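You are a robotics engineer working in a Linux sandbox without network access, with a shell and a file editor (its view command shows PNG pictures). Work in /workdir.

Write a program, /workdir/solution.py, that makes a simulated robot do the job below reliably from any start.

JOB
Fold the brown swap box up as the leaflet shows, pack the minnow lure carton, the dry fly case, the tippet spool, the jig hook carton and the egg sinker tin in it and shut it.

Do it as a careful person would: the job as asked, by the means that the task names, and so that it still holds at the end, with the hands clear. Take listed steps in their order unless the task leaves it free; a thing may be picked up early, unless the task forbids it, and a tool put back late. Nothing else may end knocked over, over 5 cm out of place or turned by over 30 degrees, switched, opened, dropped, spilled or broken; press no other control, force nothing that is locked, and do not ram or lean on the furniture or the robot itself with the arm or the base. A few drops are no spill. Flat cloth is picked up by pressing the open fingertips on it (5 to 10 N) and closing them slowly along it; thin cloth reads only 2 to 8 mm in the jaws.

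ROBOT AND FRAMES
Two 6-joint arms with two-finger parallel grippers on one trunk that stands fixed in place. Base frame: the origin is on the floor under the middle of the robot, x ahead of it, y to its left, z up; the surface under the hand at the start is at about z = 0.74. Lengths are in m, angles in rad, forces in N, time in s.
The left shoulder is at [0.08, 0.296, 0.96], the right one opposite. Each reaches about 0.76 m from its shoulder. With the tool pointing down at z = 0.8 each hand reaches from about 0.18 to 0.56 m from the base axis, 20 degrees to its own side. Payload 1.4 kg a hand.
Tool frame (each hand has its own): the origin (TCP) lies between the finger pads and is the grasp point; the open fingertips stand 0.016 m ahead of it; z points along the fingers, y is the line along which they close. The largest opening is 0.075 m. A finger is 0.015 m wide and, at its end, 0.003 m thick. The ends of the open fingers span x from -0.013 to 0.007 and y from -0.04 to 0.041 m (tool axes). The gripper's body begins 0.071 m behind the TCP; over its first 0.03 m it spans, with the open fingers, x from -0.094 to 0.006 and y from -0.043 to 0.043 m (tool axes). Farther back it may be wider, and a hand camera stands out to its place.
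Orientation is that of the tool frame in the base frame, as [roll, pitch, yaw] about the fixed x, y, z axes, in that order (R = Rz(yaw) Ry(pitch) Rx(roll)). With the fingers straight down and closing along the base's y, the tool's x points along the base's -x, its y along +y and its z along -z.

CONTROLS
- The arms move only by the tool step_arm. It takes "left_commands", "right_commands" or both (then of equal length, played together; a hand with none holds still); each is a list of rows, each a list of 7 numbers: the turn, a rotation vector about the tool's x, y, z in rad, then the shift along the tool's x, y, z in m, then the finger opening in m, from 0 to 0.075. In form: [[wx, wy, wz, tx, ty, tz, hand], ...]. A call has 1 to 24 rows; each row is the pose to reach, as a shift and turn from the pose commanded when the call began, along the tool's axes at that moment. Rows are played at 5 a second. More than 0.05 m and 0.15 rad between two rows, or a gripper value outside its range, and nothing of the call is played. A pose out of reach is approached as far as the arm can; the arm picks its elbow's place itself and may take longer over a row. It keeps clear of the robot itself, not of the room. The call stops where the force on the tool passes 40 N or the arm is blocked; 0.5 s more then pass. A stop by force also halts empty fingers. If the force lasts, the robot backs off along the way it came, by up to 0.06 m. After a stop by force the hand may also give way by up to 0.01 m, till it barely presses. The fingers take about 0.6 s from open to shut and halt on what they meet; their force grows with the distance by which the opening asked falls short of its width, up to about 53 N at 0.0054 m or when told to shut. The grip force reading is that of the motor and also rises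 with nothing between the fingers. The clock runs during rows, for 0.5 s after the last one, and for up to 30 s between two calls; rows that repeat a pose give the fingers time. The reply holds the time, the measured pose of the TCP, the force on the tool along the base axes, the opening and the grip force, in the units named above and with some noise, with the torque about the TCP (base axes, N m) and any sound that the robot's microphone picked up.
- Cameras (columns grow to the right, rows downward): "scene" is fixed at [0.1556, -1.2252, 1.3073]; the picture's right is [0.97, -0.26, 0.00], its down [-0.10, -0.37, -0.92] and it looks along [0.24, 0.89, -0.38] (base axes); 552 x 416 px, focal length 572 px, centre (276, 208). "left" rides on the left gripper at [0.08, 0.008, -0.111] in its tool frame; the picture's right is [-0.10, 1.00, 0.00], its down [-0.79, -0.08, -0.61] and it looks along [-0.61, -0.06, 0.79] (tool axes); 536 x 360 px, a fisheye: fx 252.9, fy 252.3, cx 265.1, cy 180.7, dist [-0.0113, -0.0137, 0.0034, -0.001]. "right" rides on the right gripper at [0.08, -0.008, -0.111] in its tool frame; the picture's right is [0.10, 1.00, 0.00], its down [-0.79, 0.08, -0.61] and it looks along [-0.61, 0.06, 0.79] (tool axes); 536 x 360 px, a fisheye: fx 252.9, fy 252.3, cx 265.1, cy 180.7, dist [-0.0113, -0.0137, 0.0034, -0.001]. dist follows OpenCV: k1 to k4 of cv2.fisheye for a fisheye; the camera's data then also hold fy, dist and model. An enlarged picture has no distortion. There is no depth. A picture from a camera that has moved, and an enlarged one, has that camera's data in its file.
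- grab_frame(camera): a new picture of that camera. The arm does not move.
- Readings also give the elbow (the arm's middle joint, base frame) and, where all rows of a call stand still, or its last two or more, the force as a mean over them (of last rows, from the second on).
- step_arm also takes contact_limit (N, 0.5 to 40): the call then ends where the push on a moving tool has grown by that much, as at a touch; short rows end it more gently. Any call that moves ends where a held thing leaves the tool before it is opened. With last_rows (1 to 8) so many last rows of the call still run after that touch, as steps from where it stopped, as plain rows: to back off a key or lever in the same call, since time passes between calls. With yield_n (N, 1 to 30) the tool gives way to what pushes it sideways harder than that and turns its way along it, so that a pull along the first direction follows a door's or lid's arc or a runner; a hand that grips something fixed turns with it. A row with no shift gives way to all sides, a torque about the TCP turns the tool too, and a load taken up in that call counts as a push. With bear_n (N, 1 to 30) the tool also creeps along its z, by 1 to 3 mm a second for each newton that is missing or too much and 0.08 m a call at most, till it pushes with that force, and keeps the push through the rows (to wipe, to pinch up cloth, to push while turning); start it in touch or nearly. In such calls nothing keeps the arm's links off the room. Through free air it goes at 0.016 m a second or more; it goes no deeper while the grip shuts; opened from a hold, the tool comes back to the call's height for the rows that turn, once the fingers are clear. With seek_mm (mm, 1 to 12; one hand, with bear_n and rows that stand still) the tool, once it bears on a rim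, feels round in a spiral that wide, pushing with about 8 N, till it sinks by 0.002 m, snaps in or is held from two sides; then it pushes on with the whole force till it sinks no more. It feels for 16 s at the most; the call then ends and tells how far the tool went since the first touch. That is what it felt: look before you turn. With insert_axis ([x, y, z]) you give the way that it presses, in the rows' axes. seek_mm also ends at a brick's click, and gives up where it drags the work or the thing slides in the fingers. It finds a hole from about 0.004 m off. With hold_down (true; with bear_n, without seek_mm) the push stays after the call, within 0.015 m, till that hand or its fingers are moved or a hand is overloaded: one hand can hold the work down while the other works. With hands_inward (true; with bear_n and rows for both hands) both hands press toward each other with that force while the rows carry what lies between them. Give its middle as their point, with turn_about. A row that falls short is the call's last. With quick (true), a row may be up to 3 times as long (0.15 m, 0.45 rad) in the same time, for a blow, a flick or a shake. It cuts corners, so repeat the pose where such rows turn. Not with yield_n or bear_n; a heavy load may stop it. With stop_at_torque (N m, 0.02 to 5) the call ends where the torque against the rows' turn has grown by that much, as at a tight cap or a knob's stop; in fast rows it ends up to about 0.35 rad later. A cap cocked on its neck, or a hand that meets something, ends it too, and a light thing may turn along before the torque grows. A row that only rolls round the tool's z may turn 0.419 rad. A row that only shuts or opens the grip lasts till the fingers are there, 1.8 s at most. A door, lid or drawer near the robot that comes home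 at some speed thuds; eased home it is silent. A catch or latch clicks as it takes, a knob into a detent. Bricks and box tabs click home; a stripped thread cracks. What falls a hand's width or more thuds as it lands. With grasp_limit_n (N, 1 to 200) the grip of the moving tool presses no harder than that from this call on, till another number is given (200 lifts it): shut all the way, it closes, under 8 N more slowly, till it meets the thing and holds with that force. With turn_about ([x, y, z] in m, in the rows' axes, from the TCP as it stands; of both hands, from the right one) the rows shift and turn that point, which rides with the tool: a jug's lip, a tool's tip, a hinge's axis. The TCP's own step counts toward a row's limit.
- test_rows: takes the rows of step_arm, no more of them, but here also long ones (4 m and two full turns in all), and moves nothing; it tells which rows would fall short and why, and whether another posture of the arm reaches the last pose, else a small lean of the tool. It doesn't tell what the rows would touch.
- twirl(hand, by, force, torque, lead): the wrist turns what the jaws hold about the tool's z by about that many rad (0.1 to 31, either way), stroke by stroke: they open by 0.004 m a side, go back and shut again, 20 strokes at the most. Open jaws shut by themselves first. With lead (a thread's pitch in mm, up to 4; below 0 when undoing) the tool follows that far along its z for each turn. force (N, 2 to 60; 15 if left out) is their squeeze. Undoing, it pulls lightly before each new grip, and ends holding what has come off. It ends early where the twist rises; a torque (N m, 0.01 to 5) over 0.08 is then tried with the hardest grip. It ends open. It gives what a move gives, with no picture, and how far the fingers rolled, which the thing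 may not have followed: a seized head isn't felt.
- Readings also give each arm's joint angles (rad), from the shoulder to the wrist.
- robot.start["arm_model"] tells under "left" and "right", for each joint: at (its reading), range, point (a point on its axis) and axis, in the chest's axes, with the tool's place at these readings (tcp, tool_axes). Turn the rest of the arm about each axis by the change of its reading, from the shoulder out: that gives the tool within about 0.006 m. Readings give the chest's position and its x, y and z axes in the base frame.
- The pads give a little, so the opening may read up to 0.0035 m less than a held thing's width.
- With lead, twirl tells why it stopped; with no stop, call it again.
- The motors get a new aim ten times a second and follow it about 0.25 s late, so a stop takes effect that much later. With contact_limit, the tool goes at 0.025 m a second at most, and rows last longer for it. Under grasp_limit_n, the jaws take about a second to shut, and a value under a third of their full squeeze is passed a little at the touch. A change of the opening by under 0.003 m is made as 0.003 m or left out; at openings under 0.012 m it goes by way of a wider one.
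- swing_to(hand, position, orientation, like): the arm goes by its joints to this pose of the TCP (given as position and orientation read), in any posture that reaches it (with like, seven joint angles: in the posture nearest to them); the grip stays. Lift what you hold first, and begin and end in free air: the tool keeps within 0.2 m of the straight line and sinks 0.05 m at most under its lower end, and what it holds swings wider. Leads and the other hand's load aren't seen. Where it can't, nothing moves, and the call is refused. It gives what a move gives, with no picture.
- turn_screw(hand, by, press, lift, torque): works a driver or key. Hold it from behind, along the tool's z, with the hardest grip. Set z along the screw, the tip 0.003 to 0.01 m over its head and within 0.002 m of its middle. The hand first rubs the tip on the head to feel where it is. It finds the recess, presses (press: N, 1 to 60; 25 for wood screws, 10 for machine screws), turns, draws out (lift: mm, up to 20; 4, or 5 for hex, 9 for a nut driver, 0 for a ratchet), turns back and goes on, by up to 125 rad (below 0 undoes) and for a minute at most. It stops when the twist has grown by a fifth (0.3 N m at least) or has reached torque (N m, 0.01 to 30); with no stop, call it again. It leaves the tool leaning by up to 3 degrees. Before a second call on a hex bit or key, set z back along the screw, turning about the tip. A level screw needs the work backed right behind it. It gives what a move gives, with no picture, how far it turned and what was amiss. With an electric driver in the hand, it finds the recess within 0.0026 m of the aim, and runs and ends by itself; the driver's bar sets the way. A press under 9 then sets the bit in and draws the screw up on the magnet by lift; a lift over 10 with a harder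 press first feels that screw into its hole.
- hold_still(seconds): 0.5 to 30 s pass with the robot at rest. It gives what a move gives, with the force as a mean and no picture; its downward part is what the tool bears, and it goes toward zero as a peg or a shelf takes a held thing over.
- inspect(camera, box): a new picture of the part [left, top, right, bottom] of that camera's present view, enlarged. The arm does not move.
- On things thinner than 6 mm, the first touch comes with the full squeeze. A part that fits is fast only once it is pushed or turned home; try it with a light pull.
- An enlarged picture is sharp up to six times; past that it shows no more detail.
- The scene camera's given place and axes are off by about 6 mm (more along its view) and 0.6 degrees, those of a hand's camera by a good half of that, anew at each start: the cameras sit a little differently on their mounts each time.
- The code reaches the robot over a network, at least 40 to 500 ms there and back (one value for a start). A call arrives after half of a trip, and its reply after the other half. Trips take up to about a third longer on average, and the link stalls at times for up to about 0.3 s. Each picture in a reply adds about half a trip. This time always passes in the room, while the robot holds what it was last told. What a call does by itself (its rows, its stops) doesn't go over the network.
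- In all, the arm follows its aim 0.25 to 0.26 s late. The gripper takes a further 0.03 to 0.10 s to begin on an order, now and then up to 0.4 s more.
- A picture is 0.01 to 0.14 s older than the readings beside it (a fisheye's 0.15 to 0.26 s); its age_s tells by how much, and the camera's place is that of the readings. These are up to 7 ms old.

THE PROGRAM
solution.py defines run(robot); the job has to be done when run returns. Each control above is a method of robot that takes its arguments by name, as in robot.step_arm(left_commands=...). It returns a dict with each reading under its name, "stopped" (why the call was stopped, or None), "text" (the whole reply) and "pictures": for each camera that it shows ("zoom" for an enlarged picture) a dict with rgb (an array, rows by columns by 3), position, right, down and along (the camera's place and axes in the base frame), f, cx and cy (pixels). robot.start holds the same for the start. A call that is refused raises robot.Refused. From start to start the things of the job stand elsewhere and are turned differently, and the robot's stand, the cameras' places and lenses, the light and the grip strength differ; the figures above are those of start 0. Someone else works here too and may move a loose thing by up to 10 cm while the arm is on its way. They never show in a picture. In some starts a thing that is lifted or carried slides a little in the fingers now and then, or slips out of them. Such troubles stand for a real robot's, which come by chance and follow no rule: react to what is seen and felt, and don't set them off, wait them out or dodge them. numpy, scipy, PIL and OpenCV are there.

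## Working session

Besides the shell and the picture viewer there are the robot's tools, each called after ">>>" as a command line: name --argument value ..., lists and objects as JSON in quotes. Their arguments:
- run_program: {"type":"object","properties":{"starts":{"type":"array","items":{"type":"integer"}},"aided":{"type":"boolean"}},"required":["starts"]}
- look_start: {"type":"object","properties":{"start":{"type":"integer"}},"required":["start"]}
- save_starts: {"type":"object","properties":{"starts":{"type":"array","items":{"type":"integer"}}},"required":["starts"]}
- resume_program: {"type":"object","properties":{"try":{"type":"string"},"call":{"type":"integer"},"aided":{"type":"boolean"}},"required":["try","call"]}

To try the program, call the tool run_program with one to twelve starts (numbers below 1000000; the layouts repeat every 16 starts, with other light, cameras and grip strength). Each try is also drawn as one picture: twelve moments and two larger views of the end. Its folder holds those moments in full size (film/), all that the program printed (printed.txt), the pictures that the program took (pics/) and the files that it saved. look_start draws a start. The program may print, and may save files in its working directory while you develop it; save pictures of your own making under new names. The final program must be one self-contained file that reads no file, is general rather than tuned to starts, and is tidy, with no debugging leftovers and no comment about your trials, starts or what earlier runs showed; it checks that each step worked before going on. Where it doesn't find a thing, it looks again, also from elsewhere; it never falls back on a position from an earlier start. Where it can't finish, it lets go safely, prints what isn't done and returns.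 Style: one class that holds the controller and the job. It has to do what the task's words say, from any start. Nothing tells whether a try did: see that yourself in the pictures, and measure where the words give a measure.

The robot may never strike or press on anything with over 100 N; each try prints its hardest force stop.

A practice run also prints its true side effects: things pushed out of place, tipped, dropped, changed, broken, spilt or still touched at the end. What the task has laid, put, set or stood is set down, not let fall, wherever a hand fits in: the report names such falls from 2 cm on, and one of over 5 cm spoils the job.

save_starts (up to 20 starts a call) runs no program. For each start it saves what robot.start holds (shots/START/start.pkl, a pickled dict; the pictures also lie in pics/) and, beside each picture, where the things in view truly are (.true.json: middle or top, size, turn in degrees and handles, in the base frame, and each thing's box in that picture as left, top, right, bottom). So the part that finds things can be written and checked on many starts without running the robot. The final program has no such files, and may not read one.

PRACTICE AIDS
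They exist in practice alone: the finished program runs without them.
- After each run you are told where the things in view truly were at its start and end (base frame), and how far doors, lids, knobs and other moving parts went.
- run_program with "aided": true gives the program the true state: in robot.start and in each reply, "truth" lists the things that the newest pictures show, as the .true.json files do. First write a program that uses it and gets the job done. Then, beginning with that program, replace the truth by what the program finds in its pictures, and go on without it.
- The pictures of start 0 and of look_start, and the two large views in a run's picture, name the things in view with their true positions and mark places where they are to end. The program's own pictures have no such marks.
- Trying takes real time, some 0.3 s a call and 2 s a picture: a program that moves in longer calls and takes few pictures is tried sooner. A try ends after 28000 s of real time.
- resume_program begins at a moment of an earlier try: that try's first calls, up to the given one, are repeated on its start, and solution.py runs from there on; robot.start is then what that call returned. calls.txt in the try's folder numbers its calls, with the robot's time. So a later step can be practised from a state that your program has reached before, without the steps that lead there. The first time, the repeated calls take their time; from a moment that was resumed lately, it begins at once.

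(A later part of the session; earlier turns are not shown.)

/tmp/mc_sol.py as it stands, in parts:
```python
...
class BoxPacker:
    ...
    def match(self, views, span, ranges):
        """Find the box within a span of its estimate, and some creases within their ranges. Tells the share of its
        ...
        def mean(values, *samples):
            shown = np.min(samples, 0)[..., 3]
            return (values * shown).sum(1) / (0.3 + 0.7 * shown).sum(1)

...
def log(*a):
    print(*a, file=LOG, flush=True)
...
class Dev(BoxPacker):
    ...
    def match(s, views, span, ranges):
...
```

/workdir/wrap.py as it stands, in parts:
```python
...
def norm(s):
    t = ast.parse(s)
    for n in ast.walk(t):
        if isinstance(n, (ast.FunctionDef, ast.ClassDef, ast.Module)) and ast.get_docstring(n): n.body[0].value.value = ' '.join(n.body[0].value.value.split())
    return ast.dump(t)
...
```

```bash
cd /workdir && python3 -c "
from PIL import Image, ImageDraw
d='runs/077_start149/pics/'
n=['192_zoom','194_right','198_zoom','200_left','205_zoom','207_right','236_zoom','238_right','244_zoom']
m=Image.new('RGB',(552*3,416*3))
for i,k in enumerate(n):
    a=Image.open(d+k+'.png').convert('RGB'); ImageDraw.Draw(a).text((4,4),k,fill='yellow'); m.paste(a,(552*(i%3),416*(i//3)))
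m.save('v/s149.jpg',quality=88)
"; grep -n "def match" -A75 src/b_core.py
```

```text
722:    def match(self, views, span, ranges):
723-        """Find the box within a span of its estimate, and some creases within their ranges. Tells the share of its
724-        edges that agree, and by how many edges these angles beat quite different ones."""
725-        def attempt(place, angles, panels=None):
726-            self.x, self.P, count = x.copy(), P.copy(), vec(0, 0)
727-            self.x[[0, 1, 5]] = place
728-            for name, angle in zip(ranges, angles):
729-                self.expect(name, angle, 2)
730-            for view in views:
731-                view.wobble = np.zeros(6)
732-                self.loosen(0.002, 1)
733-                count += self.fit_box(view, 0.5 if panels is None else 0.3, panels=panels, coarse=coarse)
734-            angles = vec(*map(self.angle, ranges))
735-            score = sum(view.merit for view in views) - len(ranges) * min(4, np.abs(angles - usual).sum() / 4)
736-            return SimpleNamespace(x=self.x, P=self.P, angles=angles, share=count[0] / max(count[1], 60), score=score)
737-
738-        x, P, usual, tries = self.x.copy(), self.P.copy(), [angle for _, angle, _ in ranges.values()], []
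739-        sure = ~ANCESTRY[:, [NAMES.index(name) for name in ranges]].any(1)
740-        likeliest, *others = self.likely_places(views, span, sure)
741-        for place, coarse in [(likeliest, True), (x[[0, 1, 5]], False)] + [(place, True) for place in others]:
742-            options = [usual]
743-            if ranges:
744-                place = attempt(place, usual, sure).x[[0, 1, 5]]
745-                options += self.likely_angles(views, ranges)
746-            tries += [attempt(place, angles) for angles in options]
747-            best = max(tries, key=lambda one: one.score)
748-            if best.share > 0.8:
749-                break
750-        self.x, self.P = (best.x, best.P) if best.share > AGREEING else (x, P)
751-        rivals = [one.score for one in tries if np.abs(one.angles - best.angles).sum() > 10]
752-        return best.share, best.score - max(rivals, default=-np.inf)
753-
754-    def doubts(self):
755-        """The ranges of the creases that a mishap may have changed: the back wall's and the lid's once the tray is
756-        locked, till then those that were last looked for, unless they have been folded beyond them since."""
757-        ranges = dict(back=(0, 0, 91), lid=(0, 0, 95)) if self.clicked else self.last_ranges
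758-        return {name: (low, self.angle(name), high) for name, (low, _, high) in ranges.items()
759-                if low - 6 < self.angle(name) < high + 3}
760-
761-    def look(self, *hands, **ranges):
762-        """Bring the estimate up to date from the scene camera and some hands' cameras; for one or two creases that have
763-        changed, give the least, the usual and the greatest angle. In doubt, search wider, then from elsewhere."""
764-        self.loosen(0.004, 2)
765-        self.last_ranges = ranges or self.last_ranges
766-        for name, (_, usual, _) in ranges.items():
767-            self.expect(name, usual, 2)
768-        for attempt in range(3):
769-            views = [self.zoom(self.world((0, -0.05, 0.04)), 0.26 + 0.05 * attempt), *map(self.shoot, hands)]
770-            share, lead = self.match(views, 0.016, ranges)
771-            if share <= AGREEING:
772-                self.loosen(0.02, 8)
773-                share, lead = self.match(views, 0.11, ranges)
774-            if share > AGREEING and (lead > 5 or attempt or not hands):
775-                return
776-            spot = self.crease(min(ranges)).point if share > AGREEING else self.world((0, 0.06 * attempt - 0.03, 0))
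777-            ranges = ranges if share > AGREEING else self.doubts()
778-            for hand in hands:
779-                self.oversee(hand, spot, 0.12)
780-        raise RuntimeError("the box is not to be made out")
781-
782-    def oversee(self, hand, point, least, turn=0, tilt=0, sway=0):
783-        """Go to the nearest pose in free air, from some distance on, in which a hand's camera has a point between
784-        the open fingers. Tells whether there is one."""
785-        room, (x, y, _) = self.surroundings(hand), point - self.arms[hand].points[0]
786-        for distance in least + np.arange(0, 0.13, 0.02):
787-            steep = max(tilt, np.clip((math.hypot(x, y) + 0.5 * distance - 0.48) / 0.0045, 0, 50))
788-            R = rz(math.degrees(math.atan2(y, x))) @ ry(-steep) @ rx(sway) @ rz(turn) @ DOWN
789-            q, reach = self.solve(hand, point - distance * R[:, 2], R)
790-            if reach > 0.03 and room(q, OPEN) > 0.03:
791-                try:
792-                    self.swing(hand, pose(point - distance * R[:, 2], R, OPEN))
793-                    return True
794-                except RuntimeError:
795-                    pass
796-        return False
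797-
```

View /workdir/v/s149.jpg

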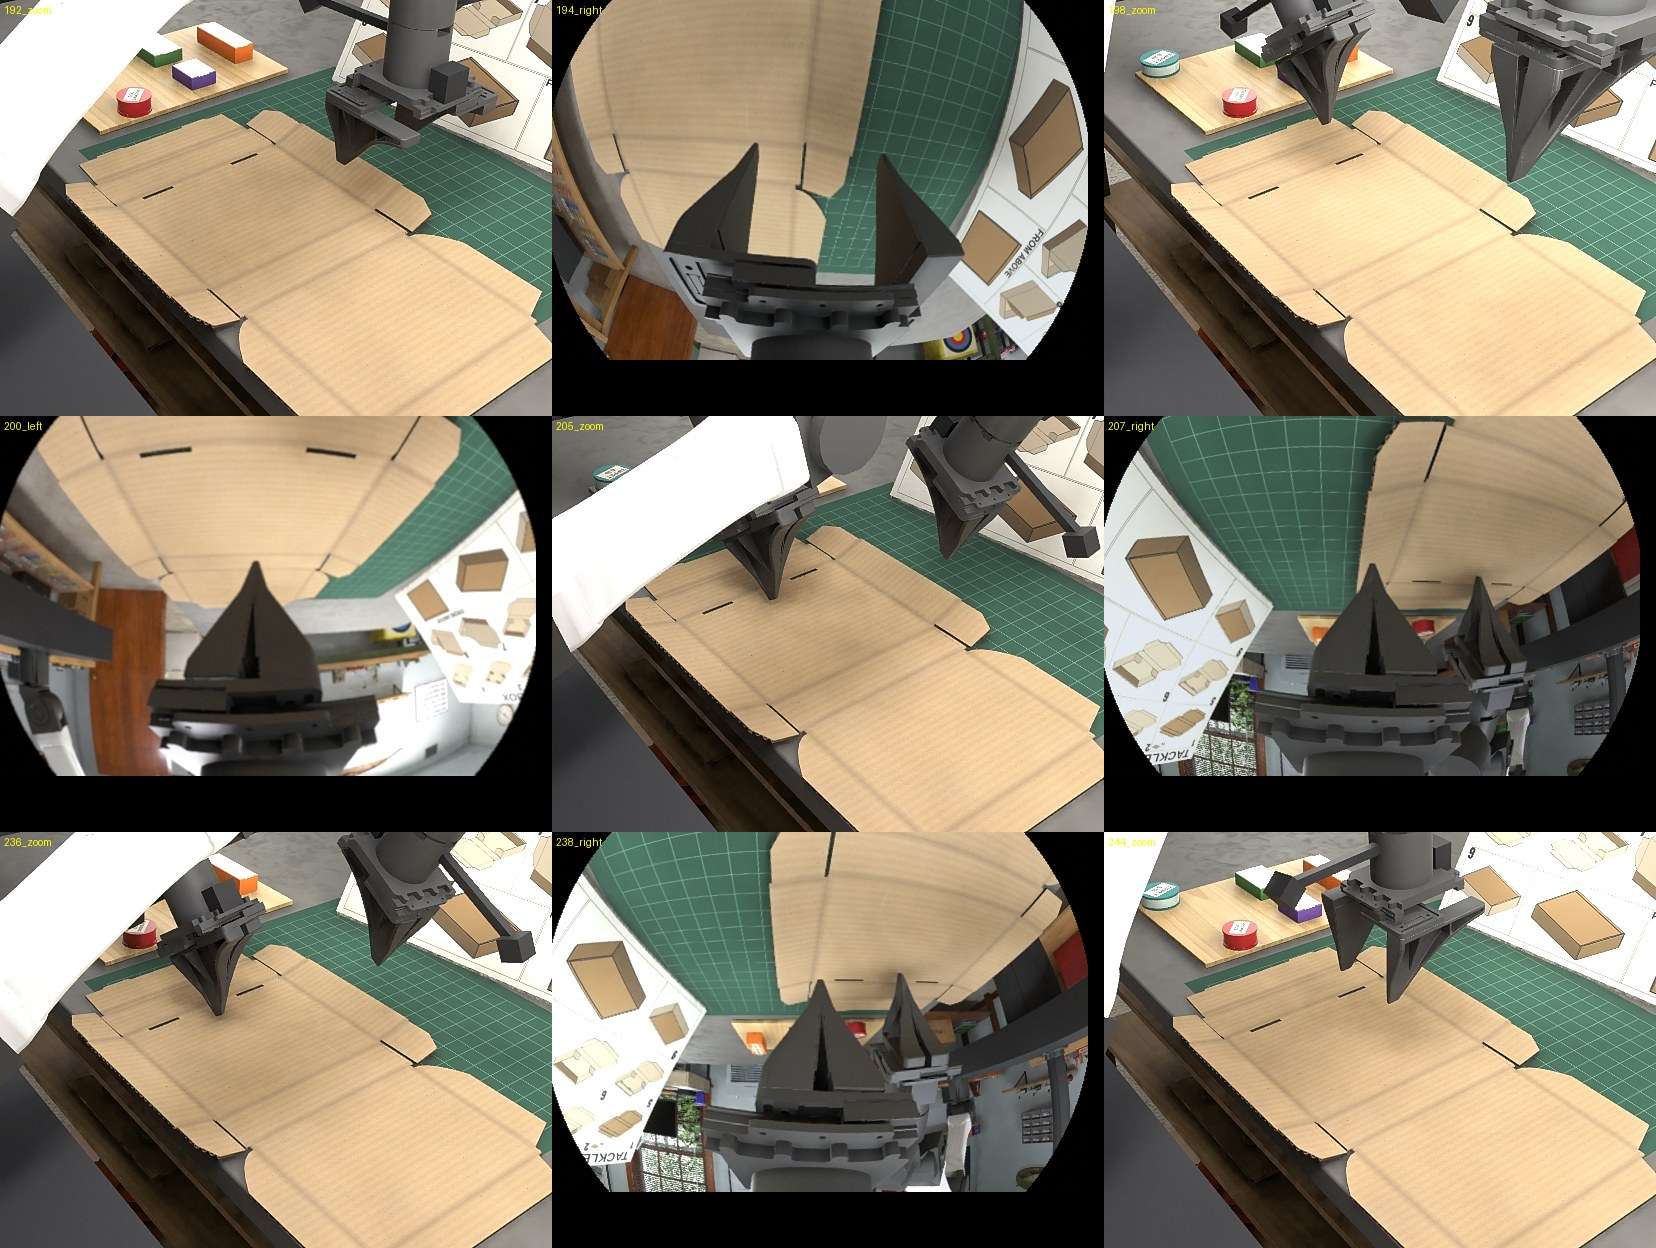

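```bash
cd /workdir && grep -n "def approach" -A26 src/b_core.py; sed -n '/    def shoot/,/    def match/p' src/b_core.py; sed -n 29,88p dev/harness.py | grep -n "def match" -A14; ls *.py | tr '\n' ' '
```

```text
411:    def approach(self, hand, paths, look=None, enough=0.0):
412-        """Go to the start of the first fitting path and look from there, till things are where they were thought to be.
413-        Gives the path as it is then."""
414-        def begins_here(path):
415-            shift, turn = np.linalg.norm(path[0].p - start.p), np.linalg.norm(unrot(path[0].R.T @ start.R))
416-            return max(shift / 0.12, turn) < 0.1 + 0.05 * attempt
417-
418-        poses = self.first_fit(hand, paths(), enough)
419-        for attempt in range(5):
420-            start = poses[0]
421-            self.swing(hand, start)
422-            (look or self.look)(hand)
423-            options = list(paths())
424-            poses = self.first_fit(hand, options, enough)
425-            spare, close = self.best_fit(hand, filter(begins_here, options), enough)
426-            if spare > min(enough, self.best_fit(hand, [poses])[0]) - 0.005:
427-                self.come_back(hand, close[0])
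428-                return close
429-        raise RuntimeError("things do not keep still")
430-
431-    # ------------------------------------------------------------------ pictures
432-
433-    def shoot(self, hand):
434-        arm = self.arms[hand]
435-        self.send({hand: [(arm.q_sent, arm.grip)]})
436-        return self.view(hand, self.robot.grab_frame(camera=hand)["pictures"][hand])
437-
    def shoot(self, hand):
        arm = self.arms[hand]
        self.send({hand: [(arm.q_sent, arm.grip)]})
        return self.view(hand, self.robot.grab_frame(camera=hand)["pictures"][hand])

    def zoom(self, point, half):
        """An enlarged scene picture of the room around a point."""
        pic = self.scene
        Q = (point - pic["position"]) @ np.c_[pic["right"], pic["down"], pic["along"]]
        middle, size = project(pic, Q), vec(1, 0.75) * half * pic["f"] / Q[2]
        box = np.clip([middle - size, middle + size], 0, pic["rgb"].shape[1::-1]).astype(int).ravel().tolist()
        return self.view("scene", self.robot.inspect(camera="scene", box=box)["pictures"]["zoom"])

    def view(self, camera, pic):
        """A picture with all that is needed to place its camera."""
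        view = SimpleNamespace(camera=camera, pic=pic, rgb=pic["rgb"].astype(np.float32), wobble=np.zeros(6))
        view.hidden = np.zeros(pic["rgb"].shape[:2], np.uint8)
        balls = [self.balls(hand) for hand in HANDS if hand != camera] + [*map(shoulder_balls, self.arms.values())]
        view.balls, view.radii = (np.concatenate(part) for part in zip(*balls))
        if camera in HANDS:
            arm = self.arms[camera]
            view.q, view.gap, view.terms = arm.q, arm.gap, error_terms(arm, arm.q, self.slack(camera))
            p, R = self.mount(camera)
            for part in finger_parts(arm.gap):
                dense = part[:, None, None] + (part[None, :, None] - part[:, None, None]) * vec(0, .33, .66)[:, None]
                dense = dense.reshape(-1, 3)
                cv2.fillConvexPoly(view.hidden, cv2.convexHull(project(pic, (dense - p) @ R).astype(np.int32)), 1)
            margin = 9 if self.P[ARM[camera].mount, ARM[camera].mount][4, 4] < 0.001 ** 2 else 25
            view.hidden = cv2.dilate(view.hidden, np.ones((margin, margin), np.uint8))
            rows, columns = np.indices(view.hidden.shape)
            view.hidden[np.hypot(columns - pic["cx"], rows - pic["cy"]) > 250] = 1
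        view.hidden[:3], view.hidden[-3:], view.hidden[:, :3], view.hidden[:, -3:] = 1, 1, 1, 1
        return view

    def mount(self, hand):
        p, R = camera_mount(hand)
        error = self.x[ARM[hand].mount]
        return p + error[3:], rot(error[:3]) @ R

    def camera(self, view):
        """Place and axes of a picture's camera, and how its turn and shift depend on the state and the wobble."""
        J = np.zeros((6, STATES + 6))
        if view.camera == "scene":
            pic = view.pic
            J[:, SCENE] = np.eye(6)
            axes = squared(np.c_[pic["right"], pic["down"], pic["along"]])
            return vec(*pic["position"]) + self.x[SCENE][3:], rot(self.x[SCENE][:3]) @ axes, J
        part = ARM[view.camera]
        p, R, points, axes = forward(self.arms[view.camera], view.q + view.terms @ self.x[part.joints])
        offset, turn = self.mount(view.camera)
        eye = p + R @ offset
        J[:, part.joints] = np.r_[axes.T, np.cross(axes, eye - points).T] @ view.terms
        J[3:, part.foot] = np.eye(3)
        J[:, part.mount] = np.kron(np.eye(2), R)
        J[:, STATES:] = np.eye(6)
        return eye + self.x[part.foot] + view.wobble[3:], rot(view.wobble[:3]) @ R @ turn, J

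    @staticmethod
    def unhidden(view, uv):
        height, width = view.hidden.shape
        cell = np.clip(uv, 0, (width - 1, height - 1)).astype(int)
        return view.hidden[cell[..., 1], cell[..., 0]] == 0

    @staticmethod
    def normals(pic, Q, tangent, outward):
        """Pixels of edge points, the edges' outward normals there, and the pixels gained along them per metre."""
        uv = project(pic, Q)
        slopes = np.stack([(project(pic, Q + 1e-5 * e) - uv) / 1e-5 for e in np.eye(3)], -1)
        along = unit(np.einsum("nij,nj->ni", slopes, tangent))
        n = np.c_[along[:, 1], -along[:, 0]]
        gain = np.einsum("ni,nij->nj", n, slopes)
        side = np.where((gain * outward).sum(1) < 0, -1.0, 1.0)[:, None]
        return uv, n * side, gain * side

    @staticmethod
    def steepest(image, uv, n, reach, blur):
        """Where an image falls most steeply along normals, and how steeply."""
        d = np.arange(-math.ceil(reach) - 3, math.ceil(reach) + 3.01, 0.5)
        profiles = sample(image, uv[:, None] + n[:, None] * d[:, None])
        fall = -2 * ndimage.gaussian_filter1d(profiles, 2 * blur, axis=1, order=1)
        k = np.where(np.abs(d) <= reach + 0.25, fall, -1e9).argmax(1)
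        a, b, c = (fall[np.arange(len(k)), k + i] for i in (-1, 0, 1))
        peak = (b >= a) & (b >= c)
        return d[k] + 0.25 * np.clip((a - c) / np.minimum(a - 2 * b + c, -1e-9), -1, 1), np.where(peak, b, 0)

    def fit(self, view, measure, schedule, place=None):
        """Update the state from one picture; measure(view, reach) gives Jacobian, residuals and their spread.
        The search may begin with the box at another place."""
        prior = np.r_[self.x, np.zeros(6)]
        if place is not None:
            self.x[[0, 1, 5]] = place
        information = np.zeros((STATES + 6,) * 2)
        information[:STATES, :STATES] = np.linalg.inv(self.P)
        information[STATES:, STATES:] = np.diag(1 / vec(.002, .002, .002, .0005, .0005, .0005) ** 2)
        for reach in schedule:
            J, r, spread = measure(view, reach)
            state, step = np.r_[self.x, view.wobble], np.zeros(STATES + 6)
            for _ in range(6):
                w = 1 / (spread ** 2 + (r - J @ step) ** 2 * (spread / max(0.5, reach / 4)) ** 2)
                H = information + J.T @ (J * w[:, None])
                step = np.linalg.solve(H, J.T @ (w * r) + information @ (prior - state))
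            self.x, view.wobble = (state + step)[:STATES], (state + step)[STATES:]
        self.P = np.linalg.inv(H)[:STATES, :STATES]
        return r - J @ step

    def finger_edges(self, view, reach):
        """Measure the fingers' outline in a hand's picture, which tells how its camera is mounted."""
        p, R = self.mount(view.camera)
        points, tangents, outward = finger_outline(view.gap)
        uv, n, gain = self.normals(view.pic, (points - p) @ R, tangents @ R, outward @ R)
        offset, strength = self.steepest(-view.rgb[..., 0], uv, n, reach, max(0.75, reach / 8))
        J = np.zeros((len(uv), STATES + 6))
        gain = gain @ R.T
        J[:, ARM[view.camera].mount] = np.c_[np.cross(gain, points - p), -gain]
        good = strength > 12 / max(1, reach / 6)
        return J[good], offset[good], np.full(good.sum(), 1.0)

    def placed_panels(self):
        """Turn and shift of every panel from the flat blank to the base frame."""
        origin, turn = self.box_frame()
        frames = panel_frames(self.x[FOLDS]).values()
        return np.array([turn @ R for R, _ in frames]), np.array([origin + turn @ t for _, t in frames])

    def card_points(self):
        turns, shifts = self.placed_panels()
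        return np.einsum("nij,nj->ni", turns[FACES.panel], FACES.point) + shifts[FACES.panel]

    @staticmethod
    def in_sight(view, eye, points):
        """Which points the arms and their platform don't hide."""
        way = points - eye
        crossings = (PLATFORM[:, None] - eye) / np.where(way == 0, 1e-9, way)
        enters, leaves = crossings.min(0).max(1), crossings.max(0).min(1)
        far = np.linalg.norm(way, axis=1)
        along = (way / far[:, None]) @ (view.balls - eye).T
        aside = ((view.balls - eye) ** 2).sum(1) - along ** 2
        covered = (aside < (view.radii + 0.004) ** 2) & (along > 0) & (along < far[:, None] + view.radii)
        return ~covered.any(1) & ((enters > leaves) | (leaves < 0) | (enters > 1))

    def edge_profiles(self, view, reach, panels=None):
        """For the edges of the faces that a camera sees: how much each place across them looks like that edge."""
        eye, axes, twist = self.camera(view)
        turns, shifts = self.placed_panels()
        bend = self.x[FOLDS][RIM.crease]
        pick = (RIM.crease == 0) | (np.abs(bend) > 0.7)
        if panels is not None:
            pick &= panels[RIM.panel]
        panel, cut, bend = RIM.panel[pick], RIM.crease[pick] == 0, bend[pick]
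        middle = np.einsum("nij,nj->ni", turns[panel], RIM.point[pick]) + shifts[panel]
        outward = np.einsum("nij,nj->ni", turns[panel], RIM.outward[pick])
        facing = (unit(eye - middle) * turns[panel, :, 2]).sum(1)
        normal = turns[panel, :, 2] * np.sign(facing)[:, None]
        mitre = -CARD / 2 * np.tan(bend / 2) * np.where(facing > 0, 1, -0.4)
        points = middle + CARD / 2 * normal + mitre[:, None] * outward
        uv, n, gain = self.normals(view.pic, (points - eye) @ axes, np.cross(outward, normal) @ axes, outward @ axes)
        keep = (np.abs(facing) > np.where(cut, 0.04, 0.12)) & self.unhidden(view, uv) & self.in_sight(view, eye, points)
        met = cast(turns, shifts, eye, (points - 0.002 * outward)[keep]).min(0)
        keep[keep] = met > 1 - 0.0015 / np.linalg.norm(points[keep] - eye, axis=1)
        panel, cut, points, outward, normal = panel[keep], cut[keep], points[keep], outward[keep], normal[keep]
        uv, n, gain = uv[keep], n[keep], gain[keep] @ axes.T
        width = np.where(cut, -CARD * (gain * normal).sum(1), 0)
        behind = cast(turns, shifts, eye, points + 0.006 * outward - CARD * normal * (width > 0)[:, None]).min(0)
        on_table = cut & np.isinf(behind) & (points[:, 2] < self.x[2] + 0.007) & (normal[:, 2] > 0.9)
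        margin = 4 + math.ceil(max(width.max(initial=0), 0))
        d = np.arange(-math.ceil(reach) - 4, math.ceil(reach) + margin + 0.01, 0.5)
        side = np.c_[n[:, 1], -n[:, 0]] * np.clip(0.002 * np.linalg.norm(gain, axis=1), 1, 4)[:, None]
        strips = [(uv + k * side)[:, None] + n[:, None] * d[:, None] for k in (-1, -.5, 0, .5, 1)]
        colour = sum(sample(view.rgb, strip) for strip in strips) / 5 if len(uv) else np.zeros((0, len(d), 3))
        slope = 2 * ndimage.gaussian_filter1d(colour, 2 * max(0.65, reach / 8), axis=1, order=1)
        fall, steep = -slope[..., 0], np.linalg.norm(slope, axis=2) / 1.6
        inside = np.roll(colour, 4, 1)
        brown = np.clip(((inside[..., 0] - inside[..., 1:].max(2)) / (inside.sum(2) + 30) + 0.02) / 0.03, 0.1, 1)
        later = np.minimum(np.arange(len(d)) + np.round(2 * np.maximum(width, 0)).astype(int)[:, None], len(d) - 1)
        second = np.take_along_axis(np.where(np.isinf(behind)[:, None], 0.4 * steep, -fall), later, 1)
        score = brown * np.where(on_table[:, None], fall, np.where(width[:, None] > 1.2, fall + second, steep))
        J = np.c_[np.cross(gain, points - eye), -gain] @ twist
        J[:, BOX] = np.c_[gain, np.cross(points - self.x[:3], gain)]
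        pivots = np.einsum("pij,pj->pi", turns, [p.pivot for p in PANELS.values()]) + shifts
        hinges = np.einsum("pij,pj->pi", turns, [p.axis for p in PANELS.values()])
        J[:, FOLDS] = ANCESTRY[panel] * np.einsum("npi,ni->np", np.cross(hinges, points[:, None] - pivots), gain)
        spread = np.where(on_table, 0.8, np.hypot(1.2, 0.0012 * np.linalg.norm(gain, axis=1)) * np.where(cut, 1, 1.5))
        use = ~(cut & (np.abs(behind - 1) < 0.04) & (normal[:, 2] > 0.9) & (points[:, 2] < self.x[2] + 0.007))
        score = np.where(np.abs(d) <= reach + 0.75, score, 0)
        return SimpleNamespace(d=d, score=score[use], J=J[use], spread=spread[use], uv=uv[use], n=n[use],
                               points=points[use], outline=np.isinf(behind)[use])

    def box_edges(self, view, reach, panels):
        """Measure how far the box's edges lie in a picture from where they are expected."""
        edges = view.edges = self.edge_profiles(view, reach, panels)
        k = np.where(np.abs(edges.d) <= reach + 0.25, edges.score, -1e9).argmax(1)
        a, b, c = (edges.score[np.arange(len(k)), k + i] for i in (-1, 0, 1))
        offset = edges.d[k] + 0.25 * np.clip((a - c) / np.minimum(a - 2 * b + c, -1e-9), -1, 1)
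        view.good = good = (b >= a) & (b >= c) & (b > 5 / max(1, reach / 6))
        return edges.J[good], offset[good], edges.spread[good]

    def top_view(self, view, xs, ys, z):
        """A picture laid onto a level plane, and which of it is seen."""
        eye, axes, _ = self.camera(view)
        grid = np.stack([*np.meshgrid(xs, ys, indexing="ij"), np.full((len(xs), len(ys)), z)], -1)
        uv = project(view.pic, (grid - eye) @ axes)
        return sample(view.rgb, uv), self.unhidden(view, uv)

    def find_blank(self, views):
        """Rough place of the flat blank: where its shape best covers card colour and leaves other colours around."""
        cell = 0.005
        xs, ys = np.arange(-0.1, 1.1, cell), np.arange(-1.0, 0.8, cell)
        evidence = np.zeros((len(xs), len(ys)), np.float32)
        for view in views:
            top, seen = self.top_view(view, xs, ys, TABLE + CARD)
            red, green, blue = np.moveaxis(top, 2, 0)
            light = top.sum(2) + 30
            warm = np.clip((red - blue) / light, -0.1, 0.1) + 2 * np.clip((red - green) / light, -0.1, 0)
            warm += 0.05 * np.log(red + 20)
            evidence += seen * np.clip((warm - np.median(warm[seen])) / 0.08, -1.5, 1)
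        best = (-np.inf,)
        for yaw in range(-30, 31, 3):
            shape = np.zeros((141, 141), np.uint8)
            for panel in PANELS.values():
                outline = panel.outline @ rz(yaw)[:2, :2].T
                cv2.fillPoly(shape, [np.round(outline[:, ::-1] / cell + 70).astype(np.int32)], 1)
            rim = cv2.dilate(shape, np.ones((9, 9), np.uint8)) - shape
            inside = shape - 0.7 * cv2.erode(shape, np.ones((11, 11), np.uint8))
            template = (inside / inside.sum() - rim / rim.sum()).astype(np.float32)
            score = cv2.matchTemplate(evidence, template, cv2.TM_CCORR)
            i, j = np.unravel_index(score.argmax(), score.shape)
            best = max(best, (score[i, j], xs[i + 70], ys[j + 70], yaw))
        self.x[[0, 1, 5]] = best[1], best[2], math.radians(best[3])
        return best[0]

    def likely_places(self, views, span, panels=None):
        """Places of the box, within a span of the estimate, at which its outline best parts card colour from others."""
        most = 250 * min(span, 0.12)
        shifts, turns = np.arange(-span, span + 0.001, 0.004), np.arange(-most, most + 1, 2)
        grid = np.stack(np.meshgrid(shifts, shifts, [0.0], indexing="ij"), -1).reshape(-1, 1, 3)
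        score, origin = np.zeros((len(turns), len(grid))), self.x[:3]
        for view in views:
            edges, (eye, axes, _) = self.edge_profiles(view, 1, panels), self.camera(view)
            points, n = edges.points[edges.outline][::2], edges.n[edges.outline][::2]
            if len(points) > 5:
                width = 0.003 * view.pic["f"] / np.linalg.norm(points - eye, axis=1)[:, None]
                smooth = cv2.GaussianBlur(view.rgb, (0, 0), 0.5 * width.mean())
                warmth = smooth @ np.float32([1.5, -1, -0.5]) / (smooth.sum(2) + 30)
                for k, turn in enumerate(turns):
                    uv = project(view.pic, ((points - origin) @ rz(turn).T + origin - eye + grid) @ axes)
                    contrast = sample(warmth, uv - width * n) - sample(warmth, uv + width * n)
                    score[k] += (np.clip(contrast / 0.12, -1, 1) * self.unhidden(view, uv)).sum(1)
        score = score - 100 * np.linalg.norm(grid[:, 0], axis=1) - 0.2 * np.abs(turns)[:, None]
        score = score.reshape(len(turns), len(shifts), -1)
        peaks = np.argwhere(score == ndimage.maximum_filter(score, 5))
        peaks = sorted(peaks, key=lambda peak: -score[tuple(peak)])[:3]
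        return [self.x[[0, 1, 5]] + (shifts[i], shifts[j], math.radians(turns[k])) for k, i, j in peaks]

    def likely_angles(self, views, ranges):
        """Angles of some creases, within their ranges, at which the box's edges agree best with the pictures."""
        k, step = [FOLDS.start + NAMES.index(name) for name in ranges], 0.04 * len(ranges)
        grid = np.stack(np.meshgrid(*[np.arange(math.radians(low), math.radians(high) + step / 2, step)
                                      for low, _, high in ranges.values()], indexing="ij"), -1)
        score = np.zeros(grid.shape[:-1])
        for cell in np.ndindex(score.shape):
            self.x[k] = grid[cell]
            for view in views:
                edges = self.edge_profiles(view, 5 * len(k))
                play = np.minimum(1.5 + np.abs(edges.J[:, k]).max(1) * step / 2, 5 * len(k))
                peaks = edges.score * (edges.score == ndimage.maximum_filter1d(edges.score, 9))
                strength = np.where(np.abs(edges.d) <= play[:, None], peaks, 0).max(1, initial=0)
                score[cell] += (np.clip(strength * len(k) / 10 - 0.2, 0, 1) - 0.35 - 0.02 * play).sum()
        peaks = map(tuple, np.argwhere(score == ndimage.maximum_filter(score, 3)))
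        peaks = sorted(peaks, key=lambda cell: -score[cell])
        return [np.degrees(grid[cell]) for cell in peaks[:2 * len(k) + 1]]

    def fit_box(self, view, least=0.5, place=None, panels=None, coarse=True):
        """Fit the box in a picture; keep the result only if enough of its edges agree. Tells how many did, of how many.
        In the picture's merit, edges that it shows in one place count as one."""
        x, P, view.merit = self.x.copy(), self.P.copy(), 0.0
        J = self.edge_profiles(view, 1, panels).J[:, :STATES]
        if len(J) < 30:
            return vec(0, 0)
        doubt = np.sqrt(np.einsum("ni,ij,nj->n", J, P, J)).mean() if place is None else 2
        residuals = self.fit(view, lambda view, reach: self.box_edges(view, reach, panels),
                             [r for r in (24, 14, 8) if coarse and r < 4 * doubt + 5] + [4, 2.5, 2.5], place)
        agree, rays = view.good.copy(), view.edges.points - self.camera(view)[0]
        agree[view.good] = np.abs(residuals) < view.edges.spread[view.good]
        near = 0.003 / np.linalg.norm(rays, axis=1)
        crowds = cKDTree(unit(rays)).query_ball_point(unit(rays), near, return_length=True)
        view.merit = ((agree - 0.5) / crowds).sum()
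        if agree.sum() < least * len(agree):
            self.x, self.P = x, P
        return vec(agree.sum(), len(agree))

    def match(self, views, span, ranges):
38:    def match(s, views, span, ranges):
39-        tag = '%04d' % s.robot.n; x0 = s.x.copy()
40-        pickle.dump(dict(views=[{k: v for k, v in view.__dict__.items() if k not in ('rgb', 'edges')} for view in views], x=s.x, P=s.P, truth=s.robot.truth, n=s.robot.n, arms=s.arms, span=span, ranges=ranges, home=s.home), open('m_%s_%d.pkl' % (tag, span * 1000), 'wb'))
41-        s.counts = []; r = BoxPacker.match(s, views, span, ranges)
42-        for view in views: cv2.imwrite('o_%s_%s.jpg' % (tag, view.camera), overlay(s, view))
43-        T = {TN[k]: t['now'] for k, t in s.robot.truth.items() if k in TN and t['n'] >= s.robot.n - 2}
44-        d = s.x - x0
45-        log('  look', tag, '%.2f' % r[0], 'lead %.0f' % r[1] if ranges else ' '.join('%d/%d' % tuple(c) for c in s.counts[-len(views):]), 'span %d' % (span * 1000) if span > .02 else '', 'd %.0f %.0f %.0f' % (d[0] * 1e3, d[1] * 1e3, np.degrees(d[5])), 'at %.0f %.0f %.0f' % (s.x[0] * 1e3, s.x[1] * 1e3, np.degrees(s.x[5])),
46-            ' '.join('%s %.0f/%s' % (k, s.angle(k), '%.0f' % T[k] if k in T else '?') for k in NAMES[1:] if abs(s.angle(k) - T.get(k, s.angle(k))) > 7 or k in ranges))
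47-        return r
48-    def fit_box(s, view, least=.5, place=None, panels=None, coarse=True):
49-        c = BoxPacker.fit_box(s, view, least, place, panels, coarse); s.__dict__.setdefault('counts', []).append(c)
50-        if least > .6: log('  fit', s.robot.n, view.camera, c)
51-        return c
52-    def view(s, camera, pic):
chk.py dry.py e1.py e2.py e3.py ed.py geo.py mc.py mk.py mkck.py mkclean.py model.py mont.py off.py rc.py rob.py solution.py t1.py t10.py t11.py t12.py t13.py t14.py t15.py t16.py t17.py t18.py t19.py t2.py t20.py t21.py t22.py t23.py t24.py t25.py t26.py t27.py t28.py t29.py t3.py t30.py t31.py t32.py t33.py t34.py t35.py t36.py t37.py t38.py t39.py t4.py t40.py t41.py t42.py t43.py t44.py t45.py t46.py t47.py t48.py t49.py t5.py t50.py t51.py t52.py t53.py t54.py t55.py t56.py t57.py t58.py t59.py t6.py t60.py t61.py t62.py t63.py t64.py t65.py t7.py t8.py t9.py viz.py wrap.py 
```

```bash
cd /workdir && python3 -c "
from PIL import Image, ImageDraw
d='runs/077_start149/'
n=['o_0176_scene','o_0176_right','o_0204_scene','o_0204_right']
ims=[Image.open(d+k+'.jpg').convert('RGB') for k in n]; print([i.size for i in ims])
m=Image.new('RGB',(800*2,600*2))
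for i,a in enumerate(ims):
    a=a.resize((800,int(a.height*800/a.width))); ImageDraw.Draw(a).text((4,4),n[i],fill='yellow'); m.paste(a,(800*(i%2),600*(i//2)))
m.save('v/s149.jpg',quality=88)
"; cat off.py | head -40; python3 - <<'EOF'
import glob,re
import numpy as np
low=[];tot=0; ov=[]
for f in sorted(glob.glob('runs/0[5-7]*/log.txt')):
    if f.split('/')[1][:3]<'056': continue
    L=open(f,errors='ignore').read().splitlines(); mark=''; seq=[]
    for i,l in enumerate(L):
        if l.startswith('====='): mark=l[6:]
        m=re.match(r'\s+look (\d+) (\S+) (\d+)/(\d+) (\d+)/(\d+) ',l)
        if m:
            a,b,c,d=map(int,m.groups()[2:]); tot+=1
            if d and c/d<.5 or b and a/b<.5: low.append((f.split('/')[1],mark,m.group(1),m.group(2),a,b,c,d))
        m=re.match(r'\s+> (\d+) \[([^\]]*)\] miss \[([^\]]*)\] ff \[([^\]]*)\] gap (\S+) (\S+)',l)
        if m: seq.append(np.r_[np.array(m.group(2).split(),float),np.array(m.group(3).split(),float),np.array(m.group(4).split(),float)])
        elif (' overfold right' in l or ' half right' in l) and seq:
            s=np.array(seq); ov.append((round(np.linalg.norm(s[-4:,6:],axis=1).mean(),1),round(np.linalg.norm(s[-1,6:]),1),round(np.linalg.norm(s[:,3:6],axis=1).max()),len(s),f.split('/')[1],l[:90])); seq=[]
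        elif 'look' in l or 'MARK' in l: seq=[]
print(tot,len(low))
for r in low[:40]: print(*r)
ov.sort(); print(len(ov))
for r in ov[:8]: print(*r)
print(np.percentile([r[1] for r in ov],[0,1,2,10,50,90,100]),np.percentile([r[2] for r in ov],[0,50,90,97,99,100]))
EOF
```

```text
[(828, 624), (804, 540), (828, 624), (804, 540)]
"""offline replay of saved looks"""
import pickle, glob, sys, re
src = ''.join(open('src/%s.py' % k).read() for k in ('a_geo', 'b_core', 'c_fold', 'd_lid', 'e_pack'))
exec(src)
CHECK = None
import builtins
_h = open('dev/harness.py').read().replace("open('log.txt', 'w')", "sys.stdout")
exec(_h); exec(open('dev/common.py').read())
def load(path):
    d = pickle.load(open(path, 'rb'))
    b = BoxPacker.__new__(BoxPacker)
    b.x, b.P, b.arms = d['x'].copy(), d['P'].copy(), d['arms']
    views = []
    for v in d['views']:
        v = SimpleNamespace(**v); v.rgb = v.pic['rgb'].astype(np.float32); v.wobble = np.zeros(6); views.append(v)
    T = {TN[k]: t['now'] for k, t in d['truth'].items() if k in TN}
    fresh = {TN[k] for k, t in d['truth'].items() if k in TN and t['n'] >= d['n'] - 3}
    return b, views, T, fresh, d
def doubtful(b):
    return [k for k, v in zip(NAMES, np.diag(b.P)[FOLDS]) if v > math.radians(4) ** 2]
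3764 18
056_start4 fold_back 0404 0.84 8 46 305 327
057_start21 fold_sides 0165 0.78 246 248 29 106
057_start21 fold_sides 0221 0.84 248 249 50 104
057_start21 fold_wings 0554 0.76 74 152 322 372
057_start9 shut 0876 0.60 170 173 251 528
062_start49 shut 1022 0.61 134 307 194 448
062_start50 fold_wings 0521 0.78 78 170 345 374
062_start54 shut 1203 0.62 391 528 267 540
063_start59 pack 0601 0.63 235 283 168 362
063_start60 pack 0585 0.35 139 441 110 460
063_start65 fold_front 0478 0.80 297 315 64 139
064_start73 pack 0785 0.67 314 342 121 312
064_start73 pack 0790 0.67 311 342 121 312
068_start145 fold_front 0454 0.74 274 296 69 169
068_start149 fold_sides 0179 0.70 172 172 25 109
068_start152 shut 0757 0.77 97 109 223 475
068_start190 shut 0855 0.74 48 77 193 438
077_start149 fold_sides 0176 0.71 173 173 22 106
231
1.0 1.0 24 16 077_start149 # 200 overfold right t 305.4 tip [  7.8 -67.3   4.7] miss [-67.1 -12.5 -20.9] [-2.5 14.5 -
1.2 1.2 24 16 057_start21 # 187 overfold right t 291.6 tip [  5.3 -64.2   3.6] miss [-69.8  -8.6 -22.1] [-3.5 14.8 -
1.5 1.4 14 8 068_start145 # 285 overfold right t 485.0 tip [-81.5 -55.8  21.2] miss [-5.9 -0.8 -4.2] [-0.6  1.5 -0.4
1.8 1.8 24 16 068_start149 # 205 overfold right t 315.4 tip [  9.9 -69.9   4.7] miss [-65.1 -14.9 -20.9] [-3.3 14.2 -
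1.9 2.1 24 17 057_start21 # 245 overfold right t 381.8 tip [  0.5 -62.1   6.1] miss [-74.6  -7.1 -19.6] [-2.9 15.4 -
2.9 2.4 13 8 062_start48 # 232 overfold right t 393.4 tip [-80.6 -58.6  21.4] miss [-5.  -3.7 -4.1] [-1.   0.8 -0.4
2.9 2.6 17 17 072_start160009 # 227 overfold right t 405.3 tip [-80.  -53.6  21.2] miss [-4.5  1.6 -4.5] [ 0.1  0.9 -0.5
3.2 2.8 7 16 064_start60 # 229 overfold right t 429.2 tip [-77.3 -56.5  21.1] miss [-2.1 -1.5 -4. ] [-0.6  0.6 -0.1
[1.   1.52 2.28 3.3  4.4  5.1  6.  ] [ 5.  9. 14. 17. 24. 24.]
```

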